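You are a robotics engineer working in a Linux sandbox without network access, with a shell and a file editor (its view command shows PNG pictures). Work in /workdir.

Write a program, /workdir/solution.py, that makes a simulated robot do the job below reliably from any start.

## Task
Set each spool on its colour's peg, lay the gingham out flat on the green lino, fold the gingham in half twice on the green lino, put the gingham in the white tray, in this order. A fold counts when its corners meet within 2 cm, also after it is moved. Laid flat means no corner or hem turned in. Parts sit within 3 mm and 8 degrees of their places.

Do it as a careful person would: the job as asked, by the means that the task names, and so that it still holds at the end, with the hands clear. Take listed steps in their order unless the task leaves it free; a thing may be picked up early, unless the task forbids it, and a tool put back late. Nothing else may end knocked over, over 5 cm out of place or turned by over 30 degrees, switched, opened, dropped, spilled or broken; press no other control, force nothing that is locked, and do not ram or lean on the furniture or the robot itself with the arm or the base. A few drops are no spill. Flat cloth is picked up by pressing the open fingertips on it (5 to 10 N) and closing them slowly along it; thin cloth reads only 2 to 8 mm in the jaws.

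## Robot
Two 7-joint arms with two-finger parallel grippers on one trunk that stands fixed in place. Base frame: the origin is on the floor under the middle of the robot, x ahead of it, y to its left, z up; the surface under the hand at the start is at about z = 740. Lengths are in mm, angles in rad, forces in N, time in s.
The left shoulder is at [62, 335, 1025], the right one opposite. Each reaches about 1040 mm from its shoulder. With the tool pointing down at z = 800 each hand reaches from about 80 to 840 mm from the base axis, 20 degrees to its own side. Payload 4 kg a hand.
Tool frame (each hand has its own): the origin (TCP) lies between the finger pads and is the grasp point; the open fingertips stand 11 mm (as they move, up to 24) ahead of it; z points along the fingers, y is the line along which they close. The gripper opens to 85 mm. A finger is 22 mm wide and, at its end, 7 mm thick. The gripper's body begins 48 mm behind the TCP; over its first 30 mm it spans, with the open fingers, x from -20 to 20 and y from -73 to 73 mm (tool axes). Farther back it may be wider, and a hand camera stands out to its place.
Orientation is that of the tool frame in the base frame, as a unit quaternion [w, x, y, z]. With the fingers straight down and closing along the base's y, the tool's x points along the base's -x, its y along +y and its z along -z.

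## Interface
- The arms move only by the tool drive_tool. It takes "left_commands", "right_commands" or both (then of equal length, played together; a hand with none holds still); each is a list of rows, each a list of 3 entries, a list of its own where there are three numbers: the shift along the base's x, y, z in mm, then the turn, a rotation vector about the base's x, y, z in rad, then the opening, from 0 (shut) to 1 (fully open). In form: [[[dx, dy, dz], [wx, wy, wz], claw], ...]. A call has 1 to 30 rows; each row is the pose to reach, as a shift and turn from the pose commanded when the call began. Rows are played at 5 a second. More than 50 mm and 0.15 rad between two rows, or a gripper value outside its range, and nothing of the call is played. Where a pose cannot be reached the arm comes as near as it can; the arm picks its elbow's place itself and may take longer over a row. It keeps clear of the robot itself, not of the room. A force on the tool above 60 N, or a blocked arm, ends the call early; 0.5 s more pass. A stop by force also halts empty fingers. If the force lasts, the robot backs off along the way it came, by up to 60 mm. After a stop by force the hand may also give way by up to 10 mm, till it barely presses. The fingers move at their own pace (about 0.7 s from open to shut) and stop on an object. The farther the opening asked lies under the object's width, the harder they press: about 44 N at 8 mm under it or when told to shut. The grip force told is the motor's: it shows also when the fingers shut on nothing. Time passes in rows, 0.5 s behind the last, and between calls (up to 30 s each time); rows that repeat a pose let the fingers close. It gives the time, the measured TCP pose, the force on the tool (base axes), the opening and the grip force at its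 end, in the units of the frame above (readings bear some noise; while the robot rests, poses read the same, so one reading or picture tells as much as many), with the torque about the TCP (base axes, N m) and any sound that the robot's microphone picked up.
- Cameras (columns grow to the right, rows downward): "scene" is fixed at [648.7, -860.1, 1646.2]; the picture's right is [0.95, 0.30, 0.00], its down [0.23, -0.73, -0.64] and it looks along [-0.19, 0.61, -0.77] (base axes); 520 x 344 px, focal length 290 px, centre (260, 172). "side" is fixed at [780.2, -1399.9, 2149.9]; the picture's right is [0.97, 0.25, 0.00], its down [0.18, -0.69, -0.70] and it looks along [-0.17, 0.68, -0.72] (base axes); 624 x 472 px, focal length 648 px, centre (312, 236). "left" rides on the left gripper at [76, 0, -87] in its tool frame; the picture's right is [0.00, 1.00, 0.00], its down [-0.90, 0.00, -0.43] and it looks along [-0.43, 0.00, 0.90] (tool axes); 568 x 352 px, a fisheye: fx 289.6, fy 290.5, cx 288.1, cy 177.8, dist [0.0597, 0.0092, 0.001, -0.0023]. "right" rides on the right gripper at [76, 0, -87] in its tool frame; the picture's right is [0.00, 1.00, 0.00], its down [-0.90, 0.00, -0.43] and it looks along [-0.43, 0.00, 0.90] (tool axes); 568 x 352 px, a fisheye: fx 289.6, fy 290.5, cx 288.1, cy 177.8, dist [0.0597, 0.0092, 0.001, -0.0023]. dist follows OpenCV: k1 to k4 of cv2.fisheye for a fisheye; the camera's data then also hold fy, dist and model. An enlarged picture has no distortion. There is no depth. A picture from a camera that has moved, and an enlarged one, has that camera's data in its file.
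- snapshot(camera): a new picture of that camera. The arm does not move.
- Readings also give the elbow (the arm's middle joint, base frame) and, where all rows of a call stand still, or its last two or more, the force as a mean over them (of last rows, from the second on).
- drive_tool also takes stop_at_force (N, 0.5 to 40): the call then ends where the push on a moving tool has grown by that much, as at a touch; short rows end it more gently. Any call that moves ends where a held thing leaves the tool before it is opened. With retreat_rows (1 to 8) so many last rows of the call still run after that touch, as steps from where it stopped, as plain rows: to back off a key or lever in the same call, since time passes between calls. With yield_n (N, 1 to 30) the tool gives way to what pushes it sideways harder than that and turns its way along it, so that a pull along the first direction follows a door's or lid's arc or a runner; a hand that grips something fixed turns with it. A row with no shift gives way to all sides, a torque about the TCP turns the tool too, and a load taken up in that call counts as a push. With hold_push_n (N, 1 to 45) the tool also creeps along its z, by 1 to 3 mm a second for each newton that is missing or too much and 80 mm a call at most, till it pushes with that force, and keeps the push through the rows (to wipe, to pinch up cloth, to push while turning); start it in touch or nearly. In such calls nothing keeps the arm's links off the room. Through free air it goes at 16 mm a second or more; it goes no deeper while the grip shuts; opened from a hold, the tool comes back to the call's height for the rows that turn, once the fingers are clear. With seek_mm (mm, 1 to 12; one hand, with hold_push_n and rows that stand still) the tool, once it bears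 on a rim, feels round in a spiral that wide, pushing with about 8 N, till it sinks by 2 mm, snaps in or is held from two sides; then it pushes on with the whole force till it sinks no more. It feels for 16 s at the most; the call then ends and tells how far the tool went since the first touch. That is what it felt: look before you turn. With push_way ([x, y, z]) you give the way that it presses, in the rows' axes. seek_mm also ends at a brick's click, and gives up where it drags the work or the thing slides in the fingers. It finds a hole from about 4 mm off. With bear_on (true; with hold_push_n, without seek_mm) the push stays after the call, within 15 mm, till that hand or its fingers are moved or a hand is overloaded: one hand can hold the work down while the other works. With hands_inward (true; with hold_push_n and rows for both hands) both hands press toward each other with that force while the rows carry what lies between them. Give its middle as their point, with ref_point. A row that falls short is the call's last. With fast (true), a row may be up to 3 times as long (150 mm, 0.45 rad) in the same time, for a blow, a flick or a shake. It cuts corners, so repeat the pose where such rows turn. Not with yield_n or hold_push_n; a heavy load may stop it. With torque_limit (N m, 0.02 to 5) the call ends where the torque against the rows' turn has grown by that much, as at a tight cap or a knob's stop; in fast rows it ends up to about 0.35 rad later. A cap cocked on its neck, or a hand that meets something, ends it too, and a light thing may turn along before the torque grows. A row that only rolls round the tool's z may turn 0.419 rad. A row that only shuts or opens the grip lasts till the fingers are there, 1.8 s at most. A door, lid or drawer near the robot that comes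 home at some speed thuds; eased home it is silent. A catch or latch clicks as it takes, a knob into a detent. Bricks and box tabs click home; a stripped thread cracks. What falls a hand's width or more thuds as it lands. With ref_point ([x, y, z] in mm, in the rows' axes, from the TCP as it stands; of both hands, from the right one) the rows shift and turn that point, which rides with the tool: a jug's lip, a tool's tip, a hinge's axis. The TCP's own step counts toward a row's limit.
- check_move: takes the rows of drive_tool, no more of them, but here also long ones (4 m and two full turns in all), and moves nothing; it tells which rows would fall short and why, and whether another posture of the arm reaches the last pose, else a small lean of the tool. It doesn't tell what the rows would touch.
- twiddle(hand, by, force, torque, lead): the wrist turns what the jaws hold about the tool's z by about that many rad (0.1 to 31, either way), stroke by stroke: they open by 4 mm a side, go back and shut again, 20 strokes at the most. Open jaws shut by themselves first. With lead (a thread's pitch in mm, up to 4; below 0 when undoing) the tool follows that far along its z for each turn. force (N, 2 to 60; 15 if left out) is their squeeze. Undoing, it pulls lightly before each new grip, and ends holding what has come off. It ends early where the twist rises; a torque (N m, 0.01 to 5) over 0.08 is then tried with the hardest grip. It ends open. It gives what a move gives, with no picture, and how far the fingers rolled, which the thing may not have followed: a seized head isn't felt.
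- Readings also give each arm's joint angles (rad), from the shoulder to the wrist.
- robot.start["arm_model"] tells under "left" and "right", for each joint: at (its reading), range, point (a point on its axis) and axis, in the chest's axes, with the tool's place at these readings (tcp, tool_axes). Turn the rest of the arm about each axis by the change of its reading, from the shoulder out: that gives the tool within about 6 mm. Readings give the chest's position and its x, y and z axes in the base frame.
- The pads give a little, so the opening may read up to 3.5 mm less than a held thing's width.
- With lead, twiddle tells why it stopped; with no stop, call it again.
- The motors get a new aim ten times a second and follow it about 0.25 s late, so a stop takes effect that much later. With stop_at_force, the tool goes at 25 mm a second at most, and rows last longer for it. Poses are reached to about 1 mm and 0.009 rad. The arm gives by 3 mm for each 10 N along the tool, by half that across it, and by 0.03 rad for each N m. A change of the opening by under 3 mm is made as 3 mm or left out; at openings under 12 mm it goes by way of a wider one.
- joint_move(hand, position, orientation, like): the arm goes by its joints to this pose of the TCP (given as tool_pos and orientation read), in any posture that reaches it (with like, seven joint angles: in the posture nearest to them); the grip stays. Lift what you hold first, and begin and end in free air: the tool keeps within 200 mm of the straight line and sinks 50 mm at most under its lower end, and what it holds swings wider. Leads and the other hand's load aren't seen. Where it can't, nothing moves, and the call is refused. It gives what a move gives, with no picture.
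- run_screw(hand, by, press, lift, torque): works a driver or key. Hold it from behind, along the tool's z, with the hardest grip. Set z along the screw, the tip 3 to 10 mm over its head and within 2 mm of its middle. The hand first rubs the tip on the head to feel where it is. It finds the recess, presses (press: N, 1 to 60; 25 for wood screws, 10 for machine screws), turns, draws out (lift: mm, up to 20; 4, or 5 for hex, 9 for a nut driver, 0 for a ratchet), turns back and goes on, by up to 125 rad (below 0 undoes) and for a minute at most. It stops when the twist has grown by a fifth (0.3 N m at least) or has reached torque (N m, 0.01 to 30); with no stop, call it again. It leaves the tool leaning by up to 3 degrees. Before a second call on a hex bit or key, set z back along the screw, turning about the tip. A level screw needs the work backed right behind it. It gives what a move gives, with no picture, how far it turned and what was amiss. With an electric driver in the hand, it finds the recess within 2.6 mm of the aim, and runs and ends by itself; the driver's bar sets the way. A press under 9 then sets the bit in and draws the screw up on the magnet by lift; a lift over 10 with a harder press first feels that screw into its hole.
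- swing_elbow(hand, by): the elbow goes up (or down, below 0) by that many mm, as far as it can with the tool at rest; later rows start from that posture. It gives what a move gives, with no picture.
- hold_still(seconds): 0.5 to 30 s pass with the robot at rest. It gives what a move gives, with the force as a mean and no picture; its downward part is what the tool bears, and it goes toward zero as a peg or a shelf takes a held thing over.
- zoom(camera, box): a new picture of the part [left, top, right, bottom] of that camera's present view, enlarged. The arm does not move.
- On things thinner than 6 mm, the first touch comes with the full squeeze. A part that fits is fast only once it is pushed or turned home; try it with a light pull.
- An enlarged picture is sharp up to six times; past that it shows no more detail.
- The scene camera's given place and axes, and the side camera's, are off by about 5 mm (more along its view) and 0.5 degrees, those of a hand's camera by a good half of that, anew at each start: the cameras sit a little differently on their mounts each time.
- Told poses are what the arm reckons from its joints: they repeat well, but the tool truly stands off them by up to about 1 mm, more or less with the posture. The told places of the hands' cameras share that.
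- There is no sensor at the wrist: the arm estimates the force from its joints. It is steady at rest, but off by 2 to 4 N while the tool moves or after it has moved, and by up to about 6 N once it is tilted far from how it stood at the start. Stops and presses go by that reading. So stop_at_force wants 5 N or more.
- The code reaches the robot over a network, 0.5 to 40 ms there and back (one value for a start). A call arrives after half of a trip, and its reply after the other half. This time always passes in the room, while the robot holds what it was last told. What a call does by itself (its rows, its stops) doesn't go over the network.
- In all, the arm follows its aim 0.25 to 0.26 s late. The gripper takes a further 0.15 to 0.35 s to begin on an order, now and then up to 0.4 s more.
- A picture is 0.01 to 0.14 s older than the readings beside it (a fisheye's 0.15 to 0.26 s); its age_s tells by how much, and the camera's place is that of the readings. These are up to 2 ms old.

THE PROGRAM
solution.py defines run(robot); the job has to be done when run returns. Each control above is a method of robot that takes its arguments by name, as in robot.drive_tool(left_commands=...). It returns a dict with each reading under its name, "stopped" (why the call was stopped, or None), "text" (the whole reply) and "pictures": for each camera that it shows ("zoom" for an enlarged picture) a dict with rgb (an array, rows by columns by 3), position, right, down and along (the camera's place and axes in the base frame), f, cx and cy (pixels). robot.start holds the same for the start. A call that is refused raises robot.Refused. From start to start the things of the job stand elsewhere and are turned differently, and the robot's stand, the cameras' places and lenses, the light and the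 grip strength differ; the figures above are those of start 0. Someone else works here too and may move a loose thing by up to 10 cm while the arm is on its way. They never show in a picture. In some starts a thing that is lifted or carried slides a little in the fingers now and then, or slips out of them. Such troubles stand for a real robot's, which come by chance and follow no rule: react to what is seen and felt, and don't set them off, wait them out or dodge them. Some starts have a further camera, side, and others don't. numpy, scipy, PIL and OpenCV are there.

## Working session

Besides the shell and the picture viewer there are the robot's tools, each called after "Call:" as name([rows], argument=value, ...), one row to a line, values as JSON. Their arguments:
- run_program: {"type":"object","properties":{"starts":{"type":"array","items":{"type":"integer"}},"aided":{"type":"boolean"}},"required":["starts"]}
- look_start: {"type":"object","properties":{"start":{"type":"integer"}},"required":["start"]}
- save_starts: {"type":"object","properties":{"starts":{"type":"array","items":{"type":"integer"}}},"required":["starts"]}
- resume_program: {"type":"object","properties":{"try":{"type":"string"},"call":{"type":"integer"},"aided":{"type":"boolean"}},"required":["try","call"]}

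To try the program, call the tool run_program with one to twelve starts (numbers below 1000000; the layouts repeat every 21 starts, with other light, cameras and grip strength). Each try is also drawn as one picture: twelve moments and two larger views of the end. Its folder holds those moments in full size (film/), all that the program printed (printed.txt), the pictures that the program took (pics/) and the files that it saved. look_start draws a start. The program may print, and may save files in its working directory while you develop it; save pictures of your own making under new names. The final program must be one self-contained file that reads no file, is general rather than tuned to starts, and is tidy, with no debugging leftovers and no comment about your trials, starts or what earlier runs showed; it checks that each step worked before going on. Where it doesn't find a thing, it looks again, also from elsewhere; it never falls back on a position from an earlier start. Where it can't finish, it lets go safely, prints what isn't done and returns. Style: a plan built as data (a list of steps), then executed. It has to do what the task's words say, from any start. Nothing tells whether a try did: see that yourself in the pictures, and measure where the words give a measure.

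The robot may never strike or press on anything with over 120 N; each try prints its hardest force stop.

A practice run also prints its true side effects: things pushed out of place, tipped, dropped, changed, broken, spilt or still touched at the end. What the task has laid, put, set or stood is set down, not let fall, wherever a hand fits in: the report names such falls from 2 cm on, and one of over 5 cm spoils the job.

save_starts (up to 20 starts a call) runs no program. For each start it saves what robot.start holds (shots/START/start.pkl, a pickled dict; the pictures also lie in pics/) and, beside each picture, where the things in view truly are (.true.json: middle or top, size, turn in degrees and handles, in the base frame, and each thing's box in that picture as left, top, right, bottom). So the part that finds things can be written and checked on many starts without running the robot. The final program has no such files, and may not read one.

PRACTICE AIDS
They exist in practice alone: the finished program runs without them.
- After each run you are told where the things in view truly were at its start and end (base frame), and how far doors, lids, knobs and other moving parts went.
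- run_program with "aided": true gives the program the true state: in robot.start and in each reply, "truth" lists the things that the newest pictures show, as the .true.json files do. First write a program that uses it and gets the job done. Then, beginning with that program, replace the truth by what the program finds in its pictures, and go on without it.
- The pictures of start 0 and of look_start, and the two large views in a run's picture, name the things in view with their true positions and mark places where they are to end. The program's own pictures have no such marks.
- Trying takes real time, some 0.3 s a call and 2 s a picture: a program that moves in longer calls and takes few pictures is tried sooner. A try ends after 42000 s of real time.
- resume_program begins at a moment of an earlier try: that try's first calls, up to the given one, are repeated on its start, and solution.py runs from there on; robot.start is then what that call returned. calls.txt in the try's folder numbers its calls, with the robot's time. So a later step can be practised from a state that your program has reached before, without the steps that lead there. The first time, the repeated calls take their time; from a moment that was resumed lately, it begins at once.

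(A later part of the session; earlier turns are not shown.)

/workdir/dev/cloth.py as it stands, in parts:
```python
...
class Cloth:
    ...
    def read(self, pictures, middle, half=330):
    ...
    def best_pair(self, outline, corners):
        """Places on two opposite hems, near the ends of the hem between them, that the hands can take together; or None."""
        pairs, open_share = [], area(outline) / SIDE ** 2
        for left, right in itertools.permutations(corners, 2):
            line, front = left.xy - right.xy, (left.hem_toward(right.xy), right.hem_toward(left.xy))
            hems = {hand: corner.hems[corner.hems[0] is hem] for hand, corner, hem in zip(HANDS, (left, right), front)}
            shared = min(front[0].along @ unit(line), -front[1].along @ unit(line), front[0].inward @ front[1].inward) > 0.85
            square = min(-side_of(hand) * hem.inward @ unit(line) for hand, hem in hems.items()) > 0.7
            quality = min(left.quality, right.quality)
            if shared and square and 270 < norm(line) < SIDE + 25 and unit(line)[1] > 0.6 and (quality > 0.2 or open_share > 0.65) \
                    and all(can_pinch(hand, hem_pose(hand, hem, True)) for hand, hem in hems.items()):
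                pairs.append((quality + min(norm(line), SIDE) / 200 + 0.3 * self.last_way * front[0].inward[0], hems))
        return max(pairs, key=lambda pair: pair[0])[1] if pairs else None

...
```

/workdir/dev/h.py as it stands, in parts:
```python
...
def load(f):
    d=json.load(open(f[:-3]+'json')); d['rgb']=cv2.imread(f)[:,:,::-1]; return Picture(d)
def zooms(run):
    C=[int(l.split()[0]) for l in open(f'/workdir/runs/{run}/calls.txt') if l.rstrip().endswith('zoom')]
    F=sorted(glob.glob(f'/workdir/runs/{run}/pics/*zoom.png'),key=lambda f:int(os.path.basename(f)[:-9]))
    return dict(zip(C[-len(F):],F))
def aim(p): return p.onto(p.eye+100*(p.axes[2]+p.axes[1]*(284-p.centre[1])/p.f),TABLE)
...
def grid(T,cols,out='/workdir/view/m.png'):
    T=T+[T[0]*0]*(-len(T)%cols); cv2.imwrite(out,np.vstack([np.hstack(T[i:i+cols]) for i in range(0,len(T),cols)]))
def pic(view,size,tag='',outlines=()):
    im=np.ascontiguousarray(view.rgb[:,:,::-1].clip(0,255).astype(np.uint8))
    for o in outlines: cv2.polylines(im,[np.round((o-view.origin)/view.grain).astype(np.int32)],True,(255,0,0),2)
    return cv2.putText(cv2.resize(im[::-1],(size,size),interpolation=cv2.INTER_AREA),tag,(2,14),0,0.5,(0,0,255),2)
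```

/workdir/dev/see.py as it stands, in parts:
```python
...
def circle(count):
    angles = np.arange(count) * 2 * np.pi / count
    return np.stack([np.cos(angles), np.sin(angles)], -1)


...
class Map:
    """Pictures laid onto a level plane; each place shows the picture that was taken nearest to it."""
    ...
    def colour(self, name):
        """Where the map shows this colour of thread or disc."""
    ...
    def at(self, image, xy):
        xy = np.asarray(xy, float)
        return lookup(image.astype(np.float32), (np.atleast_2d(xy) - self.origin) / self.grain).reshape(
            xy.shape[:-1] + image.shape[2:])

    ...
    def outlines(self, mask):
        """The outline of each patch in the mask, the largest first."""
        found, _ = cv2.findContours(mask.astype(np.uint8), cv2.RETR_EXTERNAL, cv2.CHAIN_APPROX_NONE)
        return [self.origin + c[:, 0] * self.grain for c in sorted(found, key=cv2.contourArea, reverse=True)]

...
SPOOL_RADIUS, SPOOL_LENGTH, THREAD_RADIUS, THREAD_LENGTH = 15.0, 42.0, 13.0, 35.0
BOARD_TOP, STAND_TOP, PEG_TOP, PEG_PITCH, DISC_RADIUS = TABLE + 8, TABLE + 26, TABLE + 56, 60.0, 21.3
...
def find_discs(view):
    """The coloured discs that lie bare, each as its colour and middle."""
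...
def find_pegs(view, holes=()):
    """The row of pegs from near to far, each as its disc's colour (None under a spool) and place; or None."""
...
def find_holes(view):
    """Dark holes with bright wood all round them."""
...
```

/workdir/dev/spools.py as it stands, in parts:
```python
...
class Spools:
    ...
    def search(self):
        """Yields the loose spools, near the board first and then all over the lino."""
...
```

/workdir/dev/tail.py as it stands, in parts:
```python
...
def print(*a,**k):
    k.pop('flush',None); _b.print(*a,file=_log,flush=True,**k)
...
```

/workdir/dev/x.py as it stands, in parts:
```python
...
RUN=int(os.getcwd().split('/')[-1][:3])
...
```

Call:
run_program(starts=[112,113,114,115,116,117,118,119,120,121,122,123], aided=true)

```text
start 112: the program ran to its end; ended at 1201 s after 575 calls; force stops 0; side effects: cover fabric is still touched; picture: runs/086_start112/film.png
truly, at the start (base frame, mm): red linen spool middle [436.0, 149.0, 769.0], turned -4.0 degrees; green linen spool middle [572.0, 90.0, 754.0], turned 7.0 degrees; blue linen spool middle [299.0, 155.0, 769.0], turned -113.0 degrees; yellow linen spool middle [358.0, 141.0, 769.0], turned 163.0 degrees; black linen spool middle [503.0, 157.0, 769.0], turned -90.0 degrees; gingham middle [727.0, 223.0, 763.0], its own corners [[744.0, 183.0, 750.0], [766.0, 83.0, 760.0], [809.0, 230.0, 760.0], [624.0, 319.0, 741.0]], 20% lying open; green lino top [540.0, -135.0, 740.0], turned -90.0 degrees; fabric tray top [437.0, -394.0, 744.0], turned -93.0 degrees; thread stand middle [443.0, 245.0, 772.0], turned -90.0 degrees; thread board middle [443.0, 205.0, 744.0], turned -90.0 degrees
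truly, at the end (base frame, mm): red linen spool middle [324.0, 248.0, 787.0], turned 12.0 degrees; green linen spool middle [383.0, 247.0, 787.0], turned -147.0 degrees; blue linen spool middle [444.0, 247.0, 787.0], turned -67.0 degrees; yellow linen spool middle [504.0, 247.0, 787.0], turned -157.0 degrees; black linen spool middle [564.0, 246.0, 787.0], turned -60.0 degrees; gingham middle [195.0, -122.0, 1000.0], its own corners [[198.0, -187.0, 887.0], [186.0, -224.0, 1034.0], [190.0, 43.0, 1062.0], [196.0, -21.0, 835.0]], 11% lying open; green lino top [540.0, -135.0, 740.0], turned -90.0 degrees; fabric tray top [435.0, -436.0, 744.0], turned -93.0 degrees

start 113: the program ran to its end; ended at 1200 s after 570 calls; force stops 0; side effects: cover fabric is still touched; picture: runs/086_start113/film.png
truly, at the start (base frame, mm): red linen spool middle [493.0, 207.0, 769.0], turned -90.0 degrees; green linen spool middle [641.0, 231.0, 769.0], turned -14.0 degrees; blue linen spool middle [373.0, 207.0, 769.0], turned -90.0 degrees; yellow linen spool middle [433.0, 207.0, 769.0], turned -90.0 degrees; black linen spool middle [553.0, 207.0, 769.0], turned -90.0 degrees; gingham middle [778.0, 236.0, 759.0], its own corners [[781.0, 200.0, 742.0], [794.0, 109.0, 756.0], [798.0, 100.0, 763.0], [672.0, 289.0, 741.0]], 27% lying open; green lino top [590.0, -85.0, 740.0], turned -90.0 degrees; fabric tray top [476.0, -430.0, 744.0], turned -73.0 degrees; thread stand middle [493.0, 295.0, 772.0], turned -90.0 degrees; thread board middle [493.0, 255.0, 744.0], turned -90.0 degrees
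truly, at the end (base frame, mm): red linen spool middle [373.0, 296.0, 787.0], turned -74.0 degrees; green linen spool middle [433.0, 296.0, 787.0], turned 30.0 degrees; blue linen spool middle [494.0, 296.0, 787.0], turned -67.0 degrees; yellow linen spool middle [552.0, 296.0, 787.0], turned -73.0 degrees; black linen spool middle [612.0, 296.0, 787.0], turned -68.0 degrees; gingham middle [634.0, -58.0, 746.0], its own corners [[702.0, 184.0, 745.0], [481.0, -40.0, 753.0], [638.0, -250.0, 766.0], [553.0, -41.0, 741.0]], 49% lying open; green lino top [590.0, -85.0, 740.0], turned -90.0 degrees; fabric tray top [476.0, -430.0, 744.0], turned -73.0 degrees; yellow painting t-shirt middle [766.0, -410.0, 775.0], its own corners (two of the hem, then the upper outer ends) [[847.0, -414.0, 742.0], [771.0, -433.0, 741.0], [750.0, -311.0, 741.0], [827.0, -483.0, 743.0]], the middle of its top edge [674.0, -357.0, 742.0], 17% lying open; thread board middle [493.0, 255.0, 744.0], turned -90.0 degrees; thread stand middle [493.0, 296.0, 772.0], turned -90.0 degrees; white tray middle [476.0, -430.0, 755.0], turned -73.0 degrees; binding leaflet middle [982.0, 150.0, 873.0], turned -90.0 degrees; mailer leaflet middle [982.0, -320.0, 873.0], turned -90.0 degrees; wing nut middle [692.0, -620.0, 751.0], turned 7.0 degrees; wing nut middle [627.0, -620.0, 751.0], turned -10.0 degrees

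start 114: the program ran to its end; ended at 1201 s after 589 calls; force stops 0; side effects: cover fabric is still touched; picture: runs/086_start114/film.png
truly, at the start (base frame, mm): red linen spool middle [447.0, 190.0, 769.0], turned 72.0 degrees; green linen spool middle [593.0, 197.0, 769.0], turned 20.0 degrees; blue linen spool middle [356.0, 139.0, 754.0], turned 2.0 degrees; yellow linen spool middle [374.0, 224.0, 769.0], turned -147.0 degrees; black linen spool middle [513.0, 202.0, 769.0], turned -173.0 degrees; gingham middle [730.0, 224.0, 760.0], its own corners [[737.0, 207.0, 741.0], [744.0, 97.0, 750.0], [775.0, 126.0, 746.0], [611.0, 340.0, 741.0]], 28% lying open; green lino top [540.0, -85.0, 740.0], turned -90.0 degrees; fabric tray top [415.0, -396.0, 744.0], turned -81.0 degrees; thread stand middle [443.0, 295.0, 772.0], turned -90.0 degrees; thread board middle [443.0, 255.0, 744.0], turned -90.0 degrees
truly, at the end (base frame, mm): red linen spool middle [324.0, 293.0, 787.0], turned 87.0 degrees; green linen spool middle [384.0, 293.0, 787.0], turned 6.0 degrees; blue linen spool middle [443.0, 293.0, 787.0], turned 68.0 degrees; yellow linen spool middle [503.0, 292.0, 787.0], turned -58.0 degrees; black linen spool middle [563.0, 293.0, 787.0], turned -158.0 degrees; gingham middle [654.0, -40.0, 747.0], its own corners [[724.0, 200.0, 759.0], [531.0, -24.0, 745.0], [664.0, -238.0, 754.0], [504.0, -40.0, 741.0]], 44% lying open; green lino top [540.0, -85.0, 740.0], turned -90.0 degrees; fabric tray top [419.0, -417.0, 744.0], turned -81.0 degrees; yellow painting t-shirt middle [716.0, -410.0, 775.0], its own corners (two of the hem, then the upper outer ends) [[797.0, -415.0, 742.0], [721.0, -433.0, 741.0], [700.0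, -312.0, 741.0], [777.0, -483.0, 743.0]], the middle of its top edge [624.0, -357.0, 742.0], 17% lying open; thread board middle [443.0, 255.0, 744.0], turned -90.0 degrees; thread stand middle [443.0, 293.0, 772.0], turned -90.0 degrees; binding leaflet middle [932.0, 150.0, 873.0], turned -90.0 degrees; mailer leaflet middle [932.0, -320.0, 873.0], turned -90.0 degrees; white tray middle [419.0, -417.0, 755.0], turned -81.0 degrees; wing nut middle [642.0, -620.0, 751.0], turned 7.0 degrees; wing nut middle [707.0, -620.0, 751.0], turned -2.0 degrees

start 115: the program ran to its end; ended at 1201 s after 573 calls; force stops 0; side effects: none; picture: runs/086_start115/film.png
truly, at the start (base frame, mm): red linen spool middle [477.0, 268.0, 769.0], turned 51.0 degrees; green linen spool middle [578.0, 189.0, 754.0], turned 9.0 degrees; blue linen spool middle [296.0, 191.0, 754.0], turned 176.0 degrees; yellow linen spool middle [313.0, 276.0, 769.0], turned -134.0 degrees; black linen spool middle [377.0, 278.0, 769.0], turned -43.0 degrees; gingham middle [722.0, 283.0, 765.0], its own corners [[723.0, 250.0, 741.0], [759.0, 157.0, 760.0], [760.0, 193.0, 775.0], [651.0, 354.0, 741.0]], 16% lying open; green lino top [540.0, -35.0, 740.0], turned -90.0 degrees; fabric tray top [446.0, -301.0, 744.0], turned -107.0 degrees; thread stand middle [443.0, 345.0, 772.0], turned -90.0 degrees; thread board middle [443.0, 305.0, 744.0], turned -90.0 degrees; white tray middle [446.0, -301.0, 755.0], turned -107.0 degrees
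truly, at the end (base frame, mm): red linen spool middle [323.0, 345.0, 787.0], turned 126.0 degrees; green linen spool middle [383.0, 346.0, 787.0], turned 112.0 degrees; blue linen spool middle [444.0, 345.0, 787.0], turned -67.0 degrees; yellow linen spool middle [503.0, 345.0, 787.0], turned -114.0 degrees; black linen spool middle [563.0, 346.0, 787.0], turned 48.0 degrees; gingham middle [479.0, 238.0, 753.0], its own corners [[240.0, 225.0, 751.0], [432.0, 316.0, 749.0], [702.0, 311.0, 741.0], [432.0, 292.0, 772.0]], 36% lying open; green lino top [540.0, -35.0, 740.0], turned -90.0 degrees; fabric tray top [433.0, -339.0, 744.0], turned -108.0 degrees; yellow painting t-shirt middle [716.0, -360.0, 775.0], its own corners (two of the hem, then the upper outer ends) [[797.0, -364.0, 742.0], [721.0, -383.0, 741.0], [700.0, -261.0, 741.0], [777.0, -433.0, 743.0]], the middle of its top edge [624.0, -307.0, 742.0], 17% lying open; mailer leaflet middle [932.0, -270.0, 873.0], turned -90.0 degrees; white tray middle [433.0, -339.0, 755.0], turned -108.0 degrees; thread board middle [443.0, 305.0, 744.0], turned -90.0 degrees; wing nut middle [642.0, -570.0, 751.0], turned 7.0 degrees; wing nut middle [707.0, -570.0, 751.0], turned -2.0 degrees; thread stand middle [443.0, 345.0, 772.0], turned -90.0 degrees; wing nut middle [577.0, -570.0, 751.0], turned -10.0 degrees

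start 116: the program ran to its end; ended at 1204 s after 610 calls; force stops 0; side effects: cover fabric is still touched; picture: runs/086_start116/film.png
truly, at the start (base frame, mm): red linen spool middle [606.0, 44.0, 754.0], turned -8.0 degrees; green linen spool middle [674.0, 112.0, 754.0], turned 95.0 degrees; blue linen spool middle [458.0, 44.0, 754.0], turned 175.0 degrees; yellow linen spool middle [457.0, 124.0, 769.0], turned 63.0 degrees; black linen spool middle [524.0, 113.0, 769.0], turned 28.0 degrees; gingham middle [795.0, 150.0, 760.0], its own corners [[812.0, 120.0, 744.0], [830.0, 25.0, 754.0], [834.0, 46.0, 776.0], [727.0, 255.0, 741.0]], 24% lying open; green lino top [590.0, -185.0, 740.0], turned -90.0 degrees; fabric tray top [446.0, -460.0, 744.0], turned -92.0 degrees; thread stand middle [493.0, 195.0, 772.0], turned -90.0 degrees; thread board middle [493.0, 155.0, 744.0], turned -90.0 degrees; white tray middle [446.0, -460.0, 755.0], turned -92.0 degrees
truly, at the end (base frame, mm): red linen spool middle [372.0, 194.0, 787.0], turned 169.0 degrees; green linen spool middle [433.0, 195.0, 787.0], turned -21.0 degrees; blue linen spool middle [494.0, 195.0, 787.0], turned -68.0 degrees; yellow linen spool middle [553.0, 194.0, 787.0], turned 124.0 degrees; black linen spool middle [613.0, 195.0, 787.0], turned 97.0 degrees; gingham middle [287.0, -27.0, 974.0], its own corners [[299.0, -33.0, 1163.0], [340.0, -23.0, 903.0], [262.0, 54.0, 751.0], [304.0, -12.0, 888.0]], 8% lying open; green lino top [590.0, -185.0, 740.0], turned -90.0 degrees; fabric tray top [444.0, -502.0, 744.0], turned -92.0 degrees; thread stand middle [493.0, 195.0, 772.0], turned -90.0 degrees

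start 117: the program ran to its end; ended at 447 s after 255 calls; force stops 0; side effects: none; picture: runs/086_start117/film.png
truly, at the start (base frame, mm): red linen spool middle [289.0, 272.0, 769.0], turned -164.0 degrees; green linen spool middle [583.0, 262.0, 769.0], turned 124.0 degrees; blue linen spool middle [392.0, 263.0, 769.0], turned 9.0 degrees; yellow linen spool middle [326.0, 187.0, 754.0], turned 172.0 degrees; black linen spool middle [503.0, 257.0, 769.0], turned -90.0 degrees; gingham middle [745.0, 300.0, 761.0], its own corners [[762.0, 269.0, 744.0], [780.0, 175.0, 754.0], [784.0, 196.0, 776.0], [677.0, 405.0, 741.0]], 24% lying open; green lino top [540.0, -35.0, 740.0], turned -90.0 degrees; fabric tray top [441.0, -362.0, 744.0], turned -72.0 degrees; thread stand middle [443.0, 345.0, 772.0], turned -90.0 degrees; thread board middle [443.0, 305.0, 744.0], turned -90.0 degrees; white tray middle [441.0, -362.0, 755.0], turned -72.0 degrees; yellow painting t-shirt middle [716.0, -360.0, 775.0], its own corners (two of the hem, then the upper outer ends) [[797.0, -365.0, 742.0], [721.0, -383.0, 741.0], [700.0, -262.0, 741.0], [777.0, -433.0, 743.0]], the middle of its top edge [624.0, -307.0, 742.0], 17% lying open
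truly, at the end (base frame, mm): red linen spool middle [289.0, 272.0, 769.0], turned -164.0 degrees; green linen spool middle [583.0, 262.0, 769.0], turned 124.0 degrees; blue linen spool middle [392.0, 263.0, 769.0], turned 9.0 degrees; yellow linen spool middle [326.0, 187.0, 754.0], turned 172.0 degrees; black linen spool middle [503.0, 257.0, 769.0], turned -90.0 degrees; gingham middle [745.0, 300.0, 761.0], its own corners [[762.0, 269.0, 744.0], [780.0, 175.0, 754.0], [784.0, 196.0, 776.0], [677.0, 405.0, 741.0]], 24% lying open; green lino top [540.0, -35.0, 740.0], turned -90.0 degrees; fabric tray top [441.0, -362.0, 744.0], turned -72.0 degrees; thread stand middle [443.0, 345.0, 772.0], turned -90.0 degrees; white tray middle [441.0, -362.0, 755.0], turned -72.0 degrees; thread board middle [443.0, 305.0, 744.0], turned -90.0 degrees; wing nut middle [577.0, -570.0, 751.0], turned -10.0 degrees; black collar middle [545.0, -615.0, 746.0], turned -90.0 degrees; red journal middle [615.0, -695.0, 801.0], turned -180.0 degrees; black collar middle [610.0, -615.0, 746.0], turned -90.0 degrees; wing nut middle [642.0, -570.0, 751.0], turned 7.0 degrees

start 118: the program ran to its end; ended at 1204 s after 603 calls; force stops 1, the hardest at 72 N; side effects: none; picture: runs/086_start118/film.png
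truly, at the start (base frame, mm): red linen spool middle [388.0, 92.0, 754.0], turned -171.0 degrees; green linen spool middle [536.0, 180.0, 769.0], turned -179.0 degrees; blue linen spool middle [273.0, 157.0, 769.0], turned -90.0 degrees; yellow linen spool middle [333.0, 157.0, 769.0], turned -90.0 degrees; black linen spool middle [460.0, 84.0, 754.0], turned -11.0 degrees; gingham middle [672.0, 187.0, 760.0], its own corners [[691.0, 161.0, 744.0], [698.0, 59.0, 748.0], [713.0, 90.0, 760.0], [556.0, 320.0, 744.0]], 29% lying open; green lino top [490.0, -135.0, 740.0], turned -90.0 degrees; fabric tray top [412.0, -477.0, 744.0], turned -85.0 degrees; thread stand middle [393.0, 245.0, 772.0], turned -90.0 degrees; thread board middle [393.0, 205.0, 744.0], turned -90.0 degrees
truly, at the end (base frame, mm): red linen spool middle [314.0, 252.0, 787.0], turned 29.0 degrees; green linen spool middle [373.0, 259.0, 787.0], turned -16.0 degrees; blue linen spool middle [433.0, 266.0, 787.0], turned -60.0 degrees; yellow linen spool middle [492.0, 272.0, 787.0], turned -61.0 degrees; black linen spool middle [551.0, 280.0, 787.0], turned 75.0 degrees; gingham middle [566.0, -100.0, 743.0], its own corners [[670.0, -288.0, 741.0], [660.0, 34.0, 761.0], [407.0, 32.0, 741.0], [371.0, -256.0, 741.0]], 76% lying open; green lino top [490.0, -135.0, 740.0], turned -90.0 degrees; fabric tray top [412.0, -477.0, 744.0], turned -85.0 degrees; white tray middle [412.0, -477.0, 755.0], turned -85.0 degrees; yellow painting t-shirt middle [666.0, -460.0, 775.0], its own corners (two of the hem, then the upper outer ends) [[747.0, -464.0, 742.0], [671.0, -483.0, 741.0], [650.0, -361.0, 741.0], [727.0, -533.0, 743.0]], the middle of its top edge [575.0, -407.0, 742.0], 17%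 lying open; thread stand middle [432.0, 266.0, 772.0], turned -83.0 degrees; thread board middle [393.0, 206.0, 744.0], turned -90.0 degrees; wing nut middle [527.0, -670.0, 751.0], turned -10.0 degrees

start 119: the program ran to its end; ended at 1202 s after 600 calls; force stops 0; side effects: cover fabric is still touched; picture: runs/086_start119/film.png
truly, at the start (base frame, mm): red linen spool middle [457.0, 280.0, 769.0], turned -133.0 degrees; green linen spool middle [543.0, 191.0, 754.0], turned 16.0 degrees; blue linen spool middle [325.0, 193.0, 754.0], turned 174.0 degrees; yellow linen spool middle [333.0, 286.0, 769.0], turned 170.0 degrees; black linen spool middle [429.0, 189.0, 754.0], turned -7.0 degrees; gingham middle [685.0, 274.0, 760.0], its own corners [[697.0, 251.0, 741.0], [717.0, 158.0, 771.0], [721.0, 161.0, 768.0], [580.0, 404.0, 741.0]], 28% lying open; green lino top [490.0, -35.0, 740.0], turned -90.0 degrees; fabric tray top [392.0, -366.0, 744.0], turned -77.0 degrees; thread stand middle [393.0, 345.0, 772.0], turned -90.0 degrees; thread board middle [393.0, 305.0, 744.0], turned -90.0 degrees; yellow painting t-shirt middle [666.0, -360.0, 775.0], its own corners (two of the hem, then the upper outer ends) [[747.0, -365.0, 742.0], [671.0, -383.0, 741.0], [650.0, -262.0, 741.0], [727.0, -433.0, 743.0]], the middle of its top edge [574.0, -307.0, 742.0], 17% lying open; white tray middle [392.0, -366.0, 755.0], turned -77.0 degrees; mailer leaflet middle [882.0, -270.0, 873.0], turned -90.0 degrees
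truly, at the end (base frame, mm): red linen spool middle [280.0, 345.0, 787.0], turned -15.0 degrees; green linen spool middle [339.0, 345.0, 787.0], turned 112.0 degrees; blue linen spool middle [400.0, 344.0, 787.0], turned -113.0 degrees; yellow linen spool middle [460.0, 344.0, 787.0], turned -102.0 degrees; black linen spool middle [521.0, 345.0, 787.0], turned -144.0 degrees; gingham middle [602.0, 6.0, 748.0], its own corners [[594.0, 136.0, 748.0], [671.0, -104.0, 755.0], [383.0, -93.0, 746.0], [677.0, -111.0, 752.0]], 38% lying open; green lino top [490.0, -35.0, 740.0], turned -90.0 degrees; fabric tray top [392.0, -366.0, 744.0], turned -77.0 degrees; white tray middle [392.0, -366.0, 755.0], turned -77.0 degrees; thread stand middle [400.0, 344.0, 772.0], turned -90.0 degrees; yellow painting t-shirt middle [666.0, -360.0, 775.0], its own corners (two of the hem, then the upper outer ends) [[747.0, -365.0, 742.0], [671.0, -383.0, 741.0], [650.0, -262.0, 741.0], [727.0, -433.0, 743.0]], the middle of its top edge [574.0, -307.0, 742.0], 17% lying open; thread board middle [393.0, 305.0, 744.0], turned -90.0 degrees

start 120: the program ran to its end; ended at 1204 s after 669 calls; force stops 22, the hardest at 72 N; side effects: cover fabric on the floor; picture: runs/086_start120/film.png
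truly, at the start (base frame, mm): red linen spool middle [442.0, 234.0, 769.0], turned -69.0 degrees; green linen spool middle [572.0, 223.0, 769.0], turned -50.0 degrees; blue linen spool middle [323.0, 207.0, 769.0], turned -90.0 degrees; yellow linen spool middle [383.0, 207.0, 769.0], turned -90.0 degrees; black linen spool middle [503.0, 207.0, 769.0], turned -90.0 degrees; gingham middle [710.0, 228.0, 761.0], its own corners [[735.0, 204.0, 743.0], [756.0, 101.0, 754.0], [756.0, 136.0, 777.0], [617.0, 301.0, 741.0]], 26% lying open; green lino top [540.0, -85.0, 740.0], turned -90.0 degrees; fabric tray top [429.0, -419.0, 744.0], turned -90.0 degrees; thread stand middle [443.0, 295.0, 772.0], turned -90.0 degrees; thread board middle [443.0, 255.0, 744.0], turned -90.0 degrees
truly, at the end (base frame, mm): red linen spool middle [325.0, 295.0, 787.0], turned 6.0 degrees; green linen spool middle [384.0, 295.0, 787.0], turned -55.0 degrees; blue linen spool middle [445.0, 295.0, 787.0], turned -66.0 degrees; yellow linen spool middle [506.0, 295.0, 787.0], turned -66.0 degrees; black linen spool middle [564.0, 295.0, 787.0], turned -69.0 degrees; gingham middle [169.0, -299.0, 22.0], its own corners [[225.0, -314.0, 1.0], [208.0, -339.0, 1.0], [237.0, -267.0, 1.0], [194.0, -311.0, 5.0]], 17% lying open; green lino top [540.0, -85.0, 740.0], turned -90.0 degrees; fabric tray top [429.0, -419.0, 744.0], turned -90.0 degrees; thread board middle [443.0, 255.0, 744.0], turned -90.0 degrees; thread stand middle [445.0, 295.0, 772.0], turned -90.0 degrees; white tray middle [429.0, -419.0, 755.0], turned -90.0 degrees; yellow painting t-shirt middle [716.0, -410.0, 775.0], its own corners (two of the hem, then the upper outer ends) [[797.0, -415.0, 742.0], [721.0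, -433.0, 741.0], [700.0, -312.0, 741.0], [777.0, -483.0, 743.0]], the middle of its top edge [624.0, -357.0, 742.0], 17% lying open

start 121: the program ran to its end; ended at 1202 s after 583 calls; force stops 0; side effects: cover fabric is still touched; picture: runs/086_start121/film.png
truly, at the start (base frame, mm): red linen spool middle [385.0, 207.0, 765.0], turned -50.0 degrees; green linen spool middle [500.0, 269.0, 769.0], turned 87.0 degrees; blue linen spool middle [264.0, 201.0, 754.0], turned 164.0 degrees; yellow linen spool middle [304.0, 278.0, 769.0], turned 82.0 degrees; black linen spool middle [298.0, 190.0, 754.0], turned 172.0 degrees; gingham middle [663.0, 256.0, 761.0], its own corners [[684.0, 236.0, 743.0], [683.0, 131.0, 752.0], [720.0, 173.0, 741.0], [558.0, 339.0, 741.0]], 25% lying open; green lino top [490.0, -35.0, 740.0], turned -90.0 degrees; fabric tray top [423.0, -409.0, 744.0], turned -91.0 degrees; thread stand middle [393.0, 345.0, 772.0], turned -90.0 degrees; thread board middle [393.0, 305.0, 744.0], turned -90.0 degrees
truly, at the end (base frame, mm): red linen spool middle [274.0, 347.0, 787.0], turned -37.0 degrees; green linen spool middle [333.0, 347.0, 787.0], turned 112.0 degrees; blue linen spool middle [393.0, 346.0, 787.0], turned 23.0 degrees; yellow linen spool middle [454.0, 347.0, 787.0], turned 172.0 degrees; black linen spool middle [514.0, 346.0, 787.0], turned -68.0 degrees; gingham middle [658.0, 48.0, 746.0], its own corners [[684.0, 271.0, 741.0], [527.0, 28.0, 755.0], [653.0, -176.0, 741.0], [563.0, 31.0, 741.0]], 42% lying open; green lino top [490.0, -35.0, 740.0], turned -90.0 degrees; fabric tray top [423.0, -409.0, 744.0], turned -91.0 degrees; binding leaflet middle [882.0, 200.0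, 873.0], turned -90.0 degrees; thread board middle [393.0, 306.0, 744.0], turned -90.0 degrees; thread stand middle [394.0, 347.0, 772.0], turned -90.0 degrees; yellow painting t-shirt middle [666.0, -360.0, 775.0], its own corners (two of the hem, then the upper outer ends) [[747.0, -364.0, 742.0], [671.0, -383.0, 741.0], [650.0, -261.0, 741.0], [727.0, -433.0, 743.0]], the middle of its top edge [574.0, -307.0, 742.0], 17% lying open

start 122: the program ran to its end; ended at 1201 s after 842 calls; force stops 0; side effects: linen blue on the floor; picture: runs/086_start122/film.png
truly, at the start (base frame, mm): red linen spool middle [446.0, 47.0, 754.0], turned 7.0 degrees; green linen spool middle [603.0, 89.0, 769.0], turned -80.0 degrees; blue linen spool middle [342.0, 88.0, 769.0], turned 58.0 degrees; yellow linen spool middle [436.0, 126.0, 769.0], turned 91.0 degrees; black linen spool middle [695.0, 103.0, 755.0], turned 85.0 degrees; gingham middle [795.0, 150.0, 760.0], its own corners [[812.0, 119.0, 744.0], [830.0, 25.0, 754.0], [835.0, 46.0, 775.0], [727.0, 255.0, 741.0]], 24% lying open; green lino top [590.0, -185.0, 740.0], turned -90.0 degrees; fabric tray top [503.0, -484.0, 744.0], turned -89.0 degrees; thread stand middle [493.0, 195.0, 772.0], turned -90.0 degrees; thread board middle [493.0, 155.0, 744.0], turned -90.0 degrees; white tray middle [503.0, -484.0, 755.0], turned -89.0 degrees
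truly, at the end (base frame, mm): red linen spool middle [371.0, 194.0, 787.0], turned -97.0 degrees; green linen spool middle [431.0, 194.0, 787.0], turned -50.0 degrees; blue linen spool middle [315.0, 244.0, 14.0], turned -89.0 degrees; yellow linen spool middle [551.0, 195.0, 787.0], turned -167.0 degrees; black linen spool middle [610.0, 194.0, 787.0], turned -110.0 degrees; gingham middle [795.0, 150.0, 760.0], its own corners [[812.0, 119.0, 744.0], [830.0, 25.0, 754.0], [835.0, 46.0, 775.0], [727.0, 255.0, 741.0]], 24% lying open; green lino top [590.0, -185.0, 740.0], turned -90.0 degrees; fabric tray top [503.0, -484.0, 744.0], turned -89.0 degrees; white tray middle [503.0, -484.0, 755.0], turned -89.0 degrees; thread stand middle [491.0, 194.0, 772.0], turned -90.0 degrees; binding leaflet middle [982.0, 50.0, 873.0], turned -90.0 degrees; thread board middle [493.0, 155.0, 744.0], turned -90.0 degrees; door lever middle [1122.0, 511.0, 1021.0], turned to -0.0 degrees (shut 0.0, open 40.0)
truly, parts that move: door lever turns from 0 (shut) to 40 (open) degrees: -0 at the start, -0 to -0 on the way, -0 at the end

start 123: the program ran to its end; ended at 1203 s after 627 calls; force stops 0; side effects: cover fabric is still touched; picture: runs/086_start123/film.png
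truly, at the start (base frame, mm): red linen spool middle [397.0, 169.0, 769.0], turned 23.0 degrees; green linen spool middle [566.0, 161.0, 761.0], turned -68.0 degrees; blue linen spool middle [245.0, 150.0, 769.0], turned 123.0 degrees; yellow linen spool middle [333.0, 157.0, 769.0], turned -90.0 degrees; black linen spool middle [502.0, 175.0, 769.0], turned 176.0 degrees; gingham middle [695.0, 200.0, 761.0], its own corners [[712.0, 170.0, 744.0], [730.0, 75.0, 754.0], [734.0, 96.0, 776.0], [627.0, 305.0, 741.0]], 24% lying open; green lino top [490.0, -135.0, 740.0], turned -90.0 degrees; fabric tray top [385.0, -453.0, 744.0], turned -99.0 degrees; thread stand middle [393.0, 245.0, 772.0], turned -90.0 degrees; thread board middle [393.0, 205.0, 744.0], turned -90.0 degrees
truly, at the end (base frame, mm): red linen spool middle [277.0, 247.0, 787.0], turned 100.0 degrees; green linen spool middle [337.0, 248.0, 787.0], turned -68.0 degrees; blue linen spool middle [397.0, 249.0, 787.0], turned 169.0 degrees; yellow linen spool middle [457.0, 249.0, 787.0], turned -61.0 degrees; black linen spool middle [517.0, 249.0, 787.0], turned -122.0 degrees; gingham middle [217.0, -303.0, 755.0], its own corners [[246.0, -289.0, 637.0], [184.0, -328.0, 735.0], [161.0, -335.0, 736.0], [269.0, -352.0, 762.0]], 11% lying open; green lino top [490.0, -135.0, 740.0], turned -90.0 degrees; fabric tray top [385.0, -453.0, 744.0], turned -99.0 degrees; yellow painting t-shirt middle [666.0, -460.0, 775.0], its own corners (two of the hem, then the upper outer ends) [[747.0, -464.0, 742.0], [671.0, -483.0, 741.0], [650.0, -361.0, 741.0], [727.0, -533.0, 743.0]], the middle of its top edge [575.0, -407.0, 742.0], 17% lying open; thread stand middle [397.0, 248.0, 772.0], turned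 -90.0 degrees; white tray middle [385.0, -453.0, 755.0], turned -99.0 degrees; thread board middle [393.0, 205.0, 744.0], turned -90.0 degrees; wing nut middle [527.0, -670.0, 751.0], turned -10.0 degrees; wing nut middle [592.0, -670.0, 751.0], turned 7.0 degrees
```

```bash
cd /workdir; cat > dev/fine.py <<'E'
import sys,re,glob,collections,numpy as np
# per fine lay: variant, way, area/flaw before -> after
R=collections.defaultdict(list)
for run in sys.argv[1:]:
  for d in sorted(glob.glob(f'/workdir/runs/{run}_start*'),key=lambda d:int(d.split('start')[-1])):
    out=[]; pend=None; before=None; var=None
    for l in open(d+'/log.txt'):
        m=re.match(r'\[(\d+) t(\d+)\]',l)
        if m: c,t=m.groups()
        if l.startswith('  sheet'):
            w=l.replace('[',' ').replace(']',' ').split(); sides=list(map(float,w[1:5])); f,a=float(w[5]),float(w[6]); flat=min(sides)>348 and f<8 and .995<a<1.1
            if pend: out.append(f"v{var}{pend}{a*100:.0f}/{f:.0f}{'!' if flat else ''}"); R[var].append((before>.93,flat,pend))
            elif not out or not out[-1].startswith('('): out.append(f"({c}@{t}:{a*100:.0f})")
            else: out[-1]=f"({c}@{t}:{a*100:.0f})"
            pend=None; before=a
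        elif l.startswith('  var'): var=int(l.split()[1])
        elif ' smoothed' in l or ' lowered' in l:
            x=re.search(r' l\[(\d+)',l)
            if x: pend='>' if int(x[1])>510 else '<'
    print(d.split('start')[-1],' '.join(out))
for v in sorted(R): r=np.array([x[:2] for x in R[v]]); print('var',v,'from open',r[r[:,0],1].sum(),'/',r[:,0].sum(),'from rough',r[~r[:,0],1].sum(),'/',(~r[:,0]).sum())
E
python3 dev/fine.py 086; for s in $(seq 112 123); do echo -n "$s: "; grep -E "looking again|could not|untwist|ELBOW|Error" runs/086_start$s/log.txt | sed -e 's/; looking again//; s/^\[[0-9]* t[0-9]*\] //; s/ \[.*//' | cut -c1-62 | sort | uniq -c | tr -s ' ' | tr '\n' ';'; echo; done
```

```text
112 (536@1099:41)
113 (498@1030:86)
114 (564@1136:61)
115 (544@1128:82)
116 (601@1179:51)
117 
118 (598@1190:81)
119 (595@1188:40)
120 (663@1184:3)
121 (533@1085:72)
122 
123 (626@1198:8)
112: 
113:  1 gingham: a pose is out of reach; 1 gingham: the cloth is not in the fingers;
114:  1 gingham: the cloth is not in the fingers; 1 spools: the fingers missed the spool;
115:  1 gingham: a pose is out of reach;
116:  1 could not set each spool on its peg: the pegs are not in sight; 2 gingham: a pose is out of reach; 1 gingham: stopped in row 16 (right hand): the held thing left t; 1 spools: the fingers missed the spool; 1 untwist left;
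117:  9 could not set each spool on its peg: the pegs are not in sight;
118:  2 gingham: a pose is out of reach; 1 gingham: stopped in row 13 (left hand): the force on the tool ; 1 gingham: the cloth is not in the fingers;
119:  1 spools: the fingers missed the spool;
120:  22 gingham: stopped in row 20 (right hand): the force on the tool; 1 gingham: the cloth is not in the fingers;
121:  1 spools: the fingers missed the spool;
122:  1 could not set each spool on its peg: not on their pegs: blue; 1 could not set each spool on its peg: the pegs are not in sight; 16 spools: no loose spool is in sight; 1 spools: stopped in row 2 (left hand): the held thing left the ; 1 spools: stopped in row 5 (left hand): the held thing left the ; 1 spools: stopped in row 6 (left hand): the held thing left the ; 1 untwist left;
123:  10 gingham: a pose is out of reach; 1 gingham: the cloth is not in the fingers;
```

```bash
cd /workdir; python3 dev/rough.py 086 | cut -c1-900 | sed -n '1,4p;7p;10p'; grep -c lowered runs/086_start*/log.txt | tr '\n' ' '
```

```text
112 [4] Hw2.1(38,62) tr n.06@319 Pw2.8(32,67) tr n.47@308 Pw3.8(41,135) ^264 [88] Pw2.8(16,237) tr n.12@394 Pw3.1(65,118) ^419 n.8@272 Pw2.8(16,55) ^290 [74] Pw2.8(25,199) tr n.39@308 Pw4.5(37,44) ^282 [68] Pw2.4(27,261) tr n.65@405 Pw2.1(68,128) ^400 n.1@384 Pw3.5(35,194) ^368 n.11@275 Pw2.8(21,36) ^255 [84] Pw2.4(21,255) tr n.32@344 Pw7.7(4,66) ^327 [86] Pw2.4(24,190) tr n.51@420 Pw3.5(44,124) ^426 n.78@270 Pw2.8(16,96) ^243 [73] Pw2.8(17,247) tr n.57@428 Pw4.5(36,153) ^433 n.4@381 Pw2.4(26,181) ^426 n.01@421 Pw2.1(40,244) ^436 n.03@388 Pw2.4(55,202) ^389 n.0@384 Pw3.1(20,208) ^381 [41] Hw0.0(88,120) pair pair tr n.04@246 Pw1.8(40,120) tr n.22@282 Pw2.8(49,108)
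113 [30] Hw3.6(44,114) tr n.07@231 Pw3.6(23,38) tr* n.45@353 Pw4.0(46,76) ^318 [44] Pw0.0(47,80) !the cloth is n [45] Pw2.5(20,66) tr n.33@383 Pw10.1(29,199) ^380 n.82@315 Pw2.9(17,97) ^313 [43] Pw2.9(19,186) tr n.02@435 Pw4.0(26,214) ^439 n.04@399 Pw2.2(68,232) ^431 n.82@338 Pw2.9(21,46) ^342 [63] Pw2.9(22,210) tr n.0@202 Pw2.9(48,58) ^294 [81] Pw2.5(23,283) tr n.16@436 Pw2.9(30,146) ^438 n.82@323 Pw2.9(22,75) ^281 [87] Pw2.9(34,229) tr n.01@402 Pw2.5(20,102) ^436 n.35@322 Pw9.4(22,115) ^404 n.82@276 !a pose is out  [53] Pw2.5(12,23) tr n.79@314 Pw2.9(20,112) ^278 [86] Pw2.9(20,203) tr n.73@435 Pw2.5(34,162) ^438 n.43@449 Pw1.4(34,245) ^437 n.08@414 Pw2.5(20,245) ^435 n.06@422 Pw2.9(38,238) ^415
114 [32] Pw2.7(18,150) tr n.28@322 Pw2.4(72,170) ^280 [86] Pw2.4(33,288) tr n.06@422 Pw2.0(46,127) ^422 n.36@276 Pw2.4(16,24) ^279 [82] Pw2.7(21,120) tr n.66@168 Pw2.4(24,58) ^304 [94] Pw2.7(19,294) tr n.39@430 Pw5.3(6,144) ^438 n.74@272 Pw2.7(19,88) ^238 [85] Pw2.7(16,270) tr n.03@387 Pw2.7(2,88) ^382 n.68@361 Pw0.0(57,200) !the cloth is n [48] Pw2.4(15,253) tr n.0@415 Pw4.4(28,141) ^422 n.76@254 Pw2.7(12,38) ^236* [44] Pw2.7(23,187) tr n.01@405 Pw4.1(36,114) ^425* n.45@394 Pw2.7(15,227) ^404* n.83@258 Pw2.7(17,145) ^243 [72] Pw2.7(23,275) tr n.01@451 Pw2.0(25,161) ^438 n.65@263 Pw2.7(23,44) ^272 [61] Pw2.7(25,131) tr n.54@453 Pw3.2(21,165) ^439
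115 [8] Hw3.6(22,32) tr n.0@411 Pw2.7(40,165) tr n.61@420 Pw2.4(33,160) ^406 n.0@425 Pw2.4(27,179) ^436 n.12@418 Pw2.7(22,227) ^423 n.79@285 Pw2.1(7,54) ^264 [86] Pw2.7(19,203) tr n.18@417 Pw3.6(17,146) ^437 n.81@319 !a pose is out  [52] Pw2.4(22,65) tr n.03@350 Pw3.6(81,90) ^350 [48] Pw2.7(23,72) tr n.36@447 Pw2.4(23,82) ^439 n.7@256 Pw2.7(22,50) ^270 [60] Pw2.7(22,164) tr n.12@412 Pw2.7(28,173) ^408 n.53@259 Pw2.4(25,57) ^233 [51] Pw2.7(21,167) tr n.0@442 Pw2.1(35,266) ^433 n.8@296 Pw2.7(23,60) ^274 [66] Pw2.4(23,183) tr n.23@454 Pw2.4(50,246) ^440 n.8@333 Pw2.7(23,55) ^313 [82] Pw2.7(21,272) tr n.0@433 Pw2.1(28,124) ^440
118 [33] !stopped in row [33] !a pose is out  [32] !a pose is out  [32] Hw3.0(63,128) tr n.06@142 Pw5.3(20,77) tr n.82@374 Pw2.7(21,102) ^402 n.8@331 Pw2.3(20,161) ^281 [92] Pw2.7(20,288) tr n.81@465 Pw2.7(23,191) ^440 n.44@282 Pw2.7(23,49) ^294 [80] Pw2.7(21,267) tr n.36@453 Pw2.3(20,125) ^437 n.1@386 Pw2.7(52,201) ^388 n.72@322 Pw2.7(23,101) ^353* [56] Pw1.5(49,166) tr* !the cloth is n [22] Pw3.0(6,119) tr n.03@391 Pw2.7(35,54) ^408 n.67@307 Pw2.7(16,33) ^322 [87] Pw2.7(22,215) tr* n.35@400 Pw1.5(24,53) ^414 n.75@316 Pw2.3(18,124) ^343* [42] Pw3.4(16,120) tr n.03@408 Pw2.7(28,56) ^428 n.82@331 Pw2.3(22,127) ^288 [81]
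121 [29] Hw3.2(51,113) tr n.08@201 Pw3.6(18,84) tr n.62@420 Pw4.8(31,200) ^438 n.67@296 Pw4.4(19,22) ^255* [38] Pw3.2(36,57) tr* n.01@220 Pw3.6(15,71) ^205** [21] Hw2.0(112,114) tr n.53@342 Pw2.7(17,80) tr n.62@325 Pw2.7(12,110) ^293 [79] Pw2.4(24,283) tr n.13@424 Pw2.7(10,135) ^427 n.57@295 Pw2.7(20,36) ^323 [61] Pw2.7(18,205) tr n.81@454 Pw2.4(32,182) ^439 n.45@310 Pw2.4(17,19) ^285 [88] Pw2.4(19,275) tr n.75@456 Pw3.2(21,133) ^439 n.73@288 Pw2.4(18,45) ^283 [78] Pw2.7(19,269) tr n.35@452 Pw3.2(17,162) ^439 n.57@302 Pw2.7(19,60) ^282 [72] Pw2.4(19,268) tr n.28@449 Pw4.1(19,154) ^438 n.0@394 Pw2.7(36,254) ^437 n.2@287
runs/086_start112/log.txt:0 runs/086_start113/log.txt:0 runs/086_start114/log.txt:0 runs/086_start115/log.txt:0 runs/086_start116/log.txt:0 runs/086_start117/log.txt:0 runs/086_start118/log.txt:0 runs/086_start119/log.txt:0 runs/086_start120/log.txt:0 runs/086_start121/log.txt:0 runs/086_start122/log.txt:0 runs/086_start123/log.txt:0 
```

```bash
cd /workdir; sed -i 's/shared = min(front\[0\].along @ unit(line), -front\[1\].along @ unit(line)/shared = min(-front[0].along @ unit(line), front[1].along @ unit(line)/' dev/cloth.py
cat > dev/ctx.sh <<'E'
#!/bin/bash
# dev/ctx.sh RUN PATTERN BEFORE AFTER MAX
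grep -m${5:-1} -B${3:-3} -A${4:-1} -E "$2" /workdir/runs/$1/log.txt | sed -e 's/array(//g; s/np.float64//g; s/[()]//g; s/\. / /g; s/  */ /g; s/, /,/g; s/; the commanded pose is now the measured one//; s/out of reach,approached as far as the arm can//' | cut -c1-${W:-300}
E
chmod +x dev/ctx.sh; echo 118; dev/ctx.sh 086_start118 "NOT OK.*(force|reach)" 4 0 3; echo 120; dev/ctx.sh 086_start120 "NOT OK.*(force)" 9 0 1; echo 122;  dev/ctx.sh 086_start122 "NOT OK.*(left the tool)" 3 2 3; echo 123; dev/ctx.sh 086_start123 "NOT OK.*(reach)" 6 0 1
```

```text
118
[203 t321] see [[558,321],0.32,2,[765,181],0.08,77] 0.29
 sheet [228.1 216.9 237.6 176.1] 45.4 0.33
 var 0
[207 t330] close [[555,320],0.82,1] 
[208 t333] NOT OK {'left': [543.,267.,769.],2.32,[0.,0.],[538.,262.,819.],2.31,[-0.201,0.761,-0.538,1.656,0.456,0.873,0.316]} stopped in row 13 left hand: the force on the tool passed its limit at 72 N the readings are from after the stop ['stops so far: 1,the hardest at 72 N','stopped in row 13 lef
120
[220 t395] pinched l[422,106,790] w1.1 r[675,-212,800] w2.7 [[701,-215,756],[515,-117,741],[408,147,746],[474,-87,741]] 0.38
 stretch 439 0.8
[222 t401] taut l[205,163,1125] w0.0 r[205,-276,1126] w2.7 [[218,-303,1088],[195,-346,818],[358,-203,750],[179,-331,773]] 0.13
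gingham: the cloth is not in the fingers; looking again
[224 t405] NOT OK {'right': [ 205.,-276.,845.],3.14,[-0.,-0.],[ 205.,-275.,899.],3.14,[0.134,-0.12,-0.188,2.529,-0.035,0.744,-0.293]} None ['right hand : row 9 row 9: joint 4 at its end 1 is at the shoulder; short by 26.0 mm and 0.0 rad']
[243 t434] place [510 -57.] -289.0,173.0 258.0 780.0
[243 t434] see [] 0.17
 sheet [61.1 74.8 60.1 64.1] 11.9 0.03
 var 4
[245 t445] NOT OK {'right': [ 886.,-371.,790.],3.1,[ 0.4,-0 ],[ 884.,-370.,839.],3.11,[-0.094,1.157,-0.155,0.677,0.185,0.853,-0.059]} stopped in row 20 right hand: the force on the tool passed its limit at 62 N the readings are from after the stop; the commanded pose is now the measured on ['stops s
122
could not set each spool on its peg: the pegs are not in sight
[50 t88] == set each spool on its peg
[59 t99] spool [340.6 87.4] None blue T0 z769.0 err[-1.4 -0.6] peg yaw 2.36 lean 0.25 w 44 room 47.5
[63 t107] NOT OK {'left': [342.,86.,865.],2.36,[-0.2,0.2],[342.,86.,865.],2.36,[0.346,0.637,-0.574,1.765,0.349,1.11,-0.288]} stopped in row 2 left hand: the held thing left the tool ['stopped in row 2 left hand: the held thing left the tool; the commanded pose is now the measured one']
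spools: stopped in row 2 left hand: the held thing left the tool; looking again
[72 t118] spool [434.6 125.1] None yello T0 z769.0 err[-1.4 -0.9] peg yaw 1.57 lean 0.25 w 44 room 26.5
--
[97 t149] spool [444.9 46.1] 96 red l T90 z754.0 err[-1.1 -0.9] stand yaw 1.68 lean 0.52 w 42 room 22.7
[106 t171] untwist left [0.258,0.883,-1.292,1.206,0.841,1.595,-1.433]
[111 t181] spool [443.8 -52.7] None red l T0 z761.0 err[-1.2 -0.7] peg yaw 2.36 lean 0.25 w 44 room 83.0
[118 t192] NOT OK {'left': [373.,192.,862.],3.15,[-0.2,-0 ],[395.,116.,863.],2.91,[0.328,0.609,-0.279,1.714,0.089,1.058,-0.401]} stopped in row 6 left hand: the held thing left the tool ['stopped in row 6 left hand: the held thing left the tool; the commanded pose is now the measured one']
spools: stopped in row 6 left hand: the held thing left the tool; looking again
[127 t204] spool [364.8 42.7] 174 red l T90 z754.0 err[-1.2 -0.3] lay yaw 1.47 lean 0 w 54 room 109.1
[133 t211] spool [364.8 42.7] 174 red l T90 z754.0 err[-1.2 -0.3] lay yaw 1.47 lean 0 w 54 room 108.5
[137 t220] NOT OK {'left': [434.,-81.,797.],2.3,[0.,0.],[383.,12.,857.],1.68,[0.323,0.682,-0.702,1.74,0.531,0.922,0.216]} stopped in row 5 left hand: the held thing left the tool ['heard: thud','stopped in row 5 left hand: the held thing left the tool; the commanded pose is now the measured one']
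spools: stopped in row 5 left hand: the held thing left the tool; looking again
[148 t238] spool [402.4 58 ] None red l T180 z761.0 err[-1.6 -1 ] move yaw 1.57 lean 0.25 w 48 room 87.9
123
[422 t846] pinched l[695,68,784] w2.0 r[672,-276,799] w3.2 [[718,130,754],[546,-95,743],[664,-276,785],[534,-97,741]] 0.46
[424 t853] NOT OK {'left': [ 205.,125.,1125.],3.14,[0.,0.],[ 206.,117.,1125.],3.14,[0.798,-0.131,-0.136,1.724,-0.021,1.548,-0.932],'right': [ 205.,-315.,1125.],3.14,[0.,0.],[ 205.,-307.,1126.],3.14,[0.733,-0.45,0.272,1.909,0.12,1.663,-0.473]} stopped in row 2 left hand: the held thing left the tool 
 stretch 424 1.4
 stretch 440 1.8
[425 t854] taut l[205,125,1125] w0.3 r[205,-315,1125] w3.2 [[164,-370,683],[178,-364,845],[197,-316,1111],[255,-391,808]] 0.08
gingham: the cloth is not in the fingers; looking again
[427 t859] NOT OK {'right': [ 205.,-315.,845.],3.15,[ 0.,-0.],[ 205.,-315.,910.],3.14,[0.033,-0.19,-0.052,2.531,-0.01,0.801,-0.073]} None ['right hand : row 8 row 8: joint 4 at its end 1 is at the shoulder; short by 8.0 mm and 0.0 rad']
```

```bash
cd /workdir; cat > dev/t6.py <<'E'
exec(open('/workdir/dev/h.py').read())
T=[]
for run,ks in (('086_start117',(6,7)),('086_start116',(6,7))):
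    Z=zooms(run); N=sorted(Z)
    for k in ks:
        p=load(Z[N[k]]); m=aim(p); v=Map([p],STAND_TOP,m,300,1.5); H=find_holes(Map([p],STAND_TOP+SPOOL_LENGTH,m,260))
        print(run,N[k],m.round(),v.ground[200,200],[(n,q.round()) for n,q in find_discs(v)],find_pegs(v,H) is not None)
        D=dict(find_discs(v))
        if 'yellow' in D and 'blue' in D: b=2*D['yellow']-D['blue']; r=b+17*circle(24); print('black',v.at(v.rgb,r).mean(0),[np.percentile(v.at(x,r),[10,90]) for x in (v.saturation,v.shade,v.warmth)],'around',[np.percentile(v.at(x,b+26*circle(24)),[10,90]) for x in (v.saturation,v.shade,v.warmth)])
        T.append(pic(v,340,str(N[k]),v.outlines(v.colour('black'))[:5]))
grid(T,4)
E
python3 dev/t6.py; echo; dev/ctx.sh 086_start116 "could not" 4 1;  dev/ctx.sh 086_start122 "could not" 1 1
```

```text
086_start117 24 [444. 275.] [107.31 130.96 109.83] [('red', array([324., 342.])), ('green', array([383., 343.])), ('blue', array([443., 342.])), ('yellow', array([503., 342.]))] True
black [81.48 81.53 82.62] [array([0.01, 0.03]), array([0.59, 0.66]), array([0.19, 0.21])] around [array([0.31, 0.44]), array([0.82, 1.1 ]), array([0.41, 0.47])]
086_start117 27 [440. 372.] [109.86 133.05 111.57] [('red', array([327., 347.])), ('green', array([386., 347.])), ('blue', array([446., 346.])), ('yellow', array([506., 347.]))] True
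black [76.24 76.43 77.67] [array([0.01, 0.03]), array([0.55, 0.61]), array([0.18, 0.2 ])] around [array([0.35, 0.45]), array([0.78, 1.04]), array([0.43, 0.48])]
086_start116 24 [438. 372.] [155.   183.56 155.93] [('red', array([376., 194.])), ('green', array([436., 194.])), ('blue', array([496., 194.]))] False
086_start116 27 [639. 371.] [139.54 167.12 140.67] [('green', array([435., 195.])), ('blue', array([496., 194.])), ('yellow', array([555., 194.]))] False
black [116.1  112.45 110.49] [array([0.04, 0.06]), array([0.65, 0.7 ]), array([0.21, 0.22])] around [array([0.35, 0.44]), array([0.92, 1.11]), array([0.41, 0.45])]

[0 t0] == look the table over
[21 t50] == set each spool on its peg
could not set each spool on its peg: the pegs are not in sight
[47 t84] == set each spool on its peg
[21 t50] == set each spool on its peg
could not set each spool on its peg: the pegs are not in sight
[50 t88] == set each spool on its peg
```

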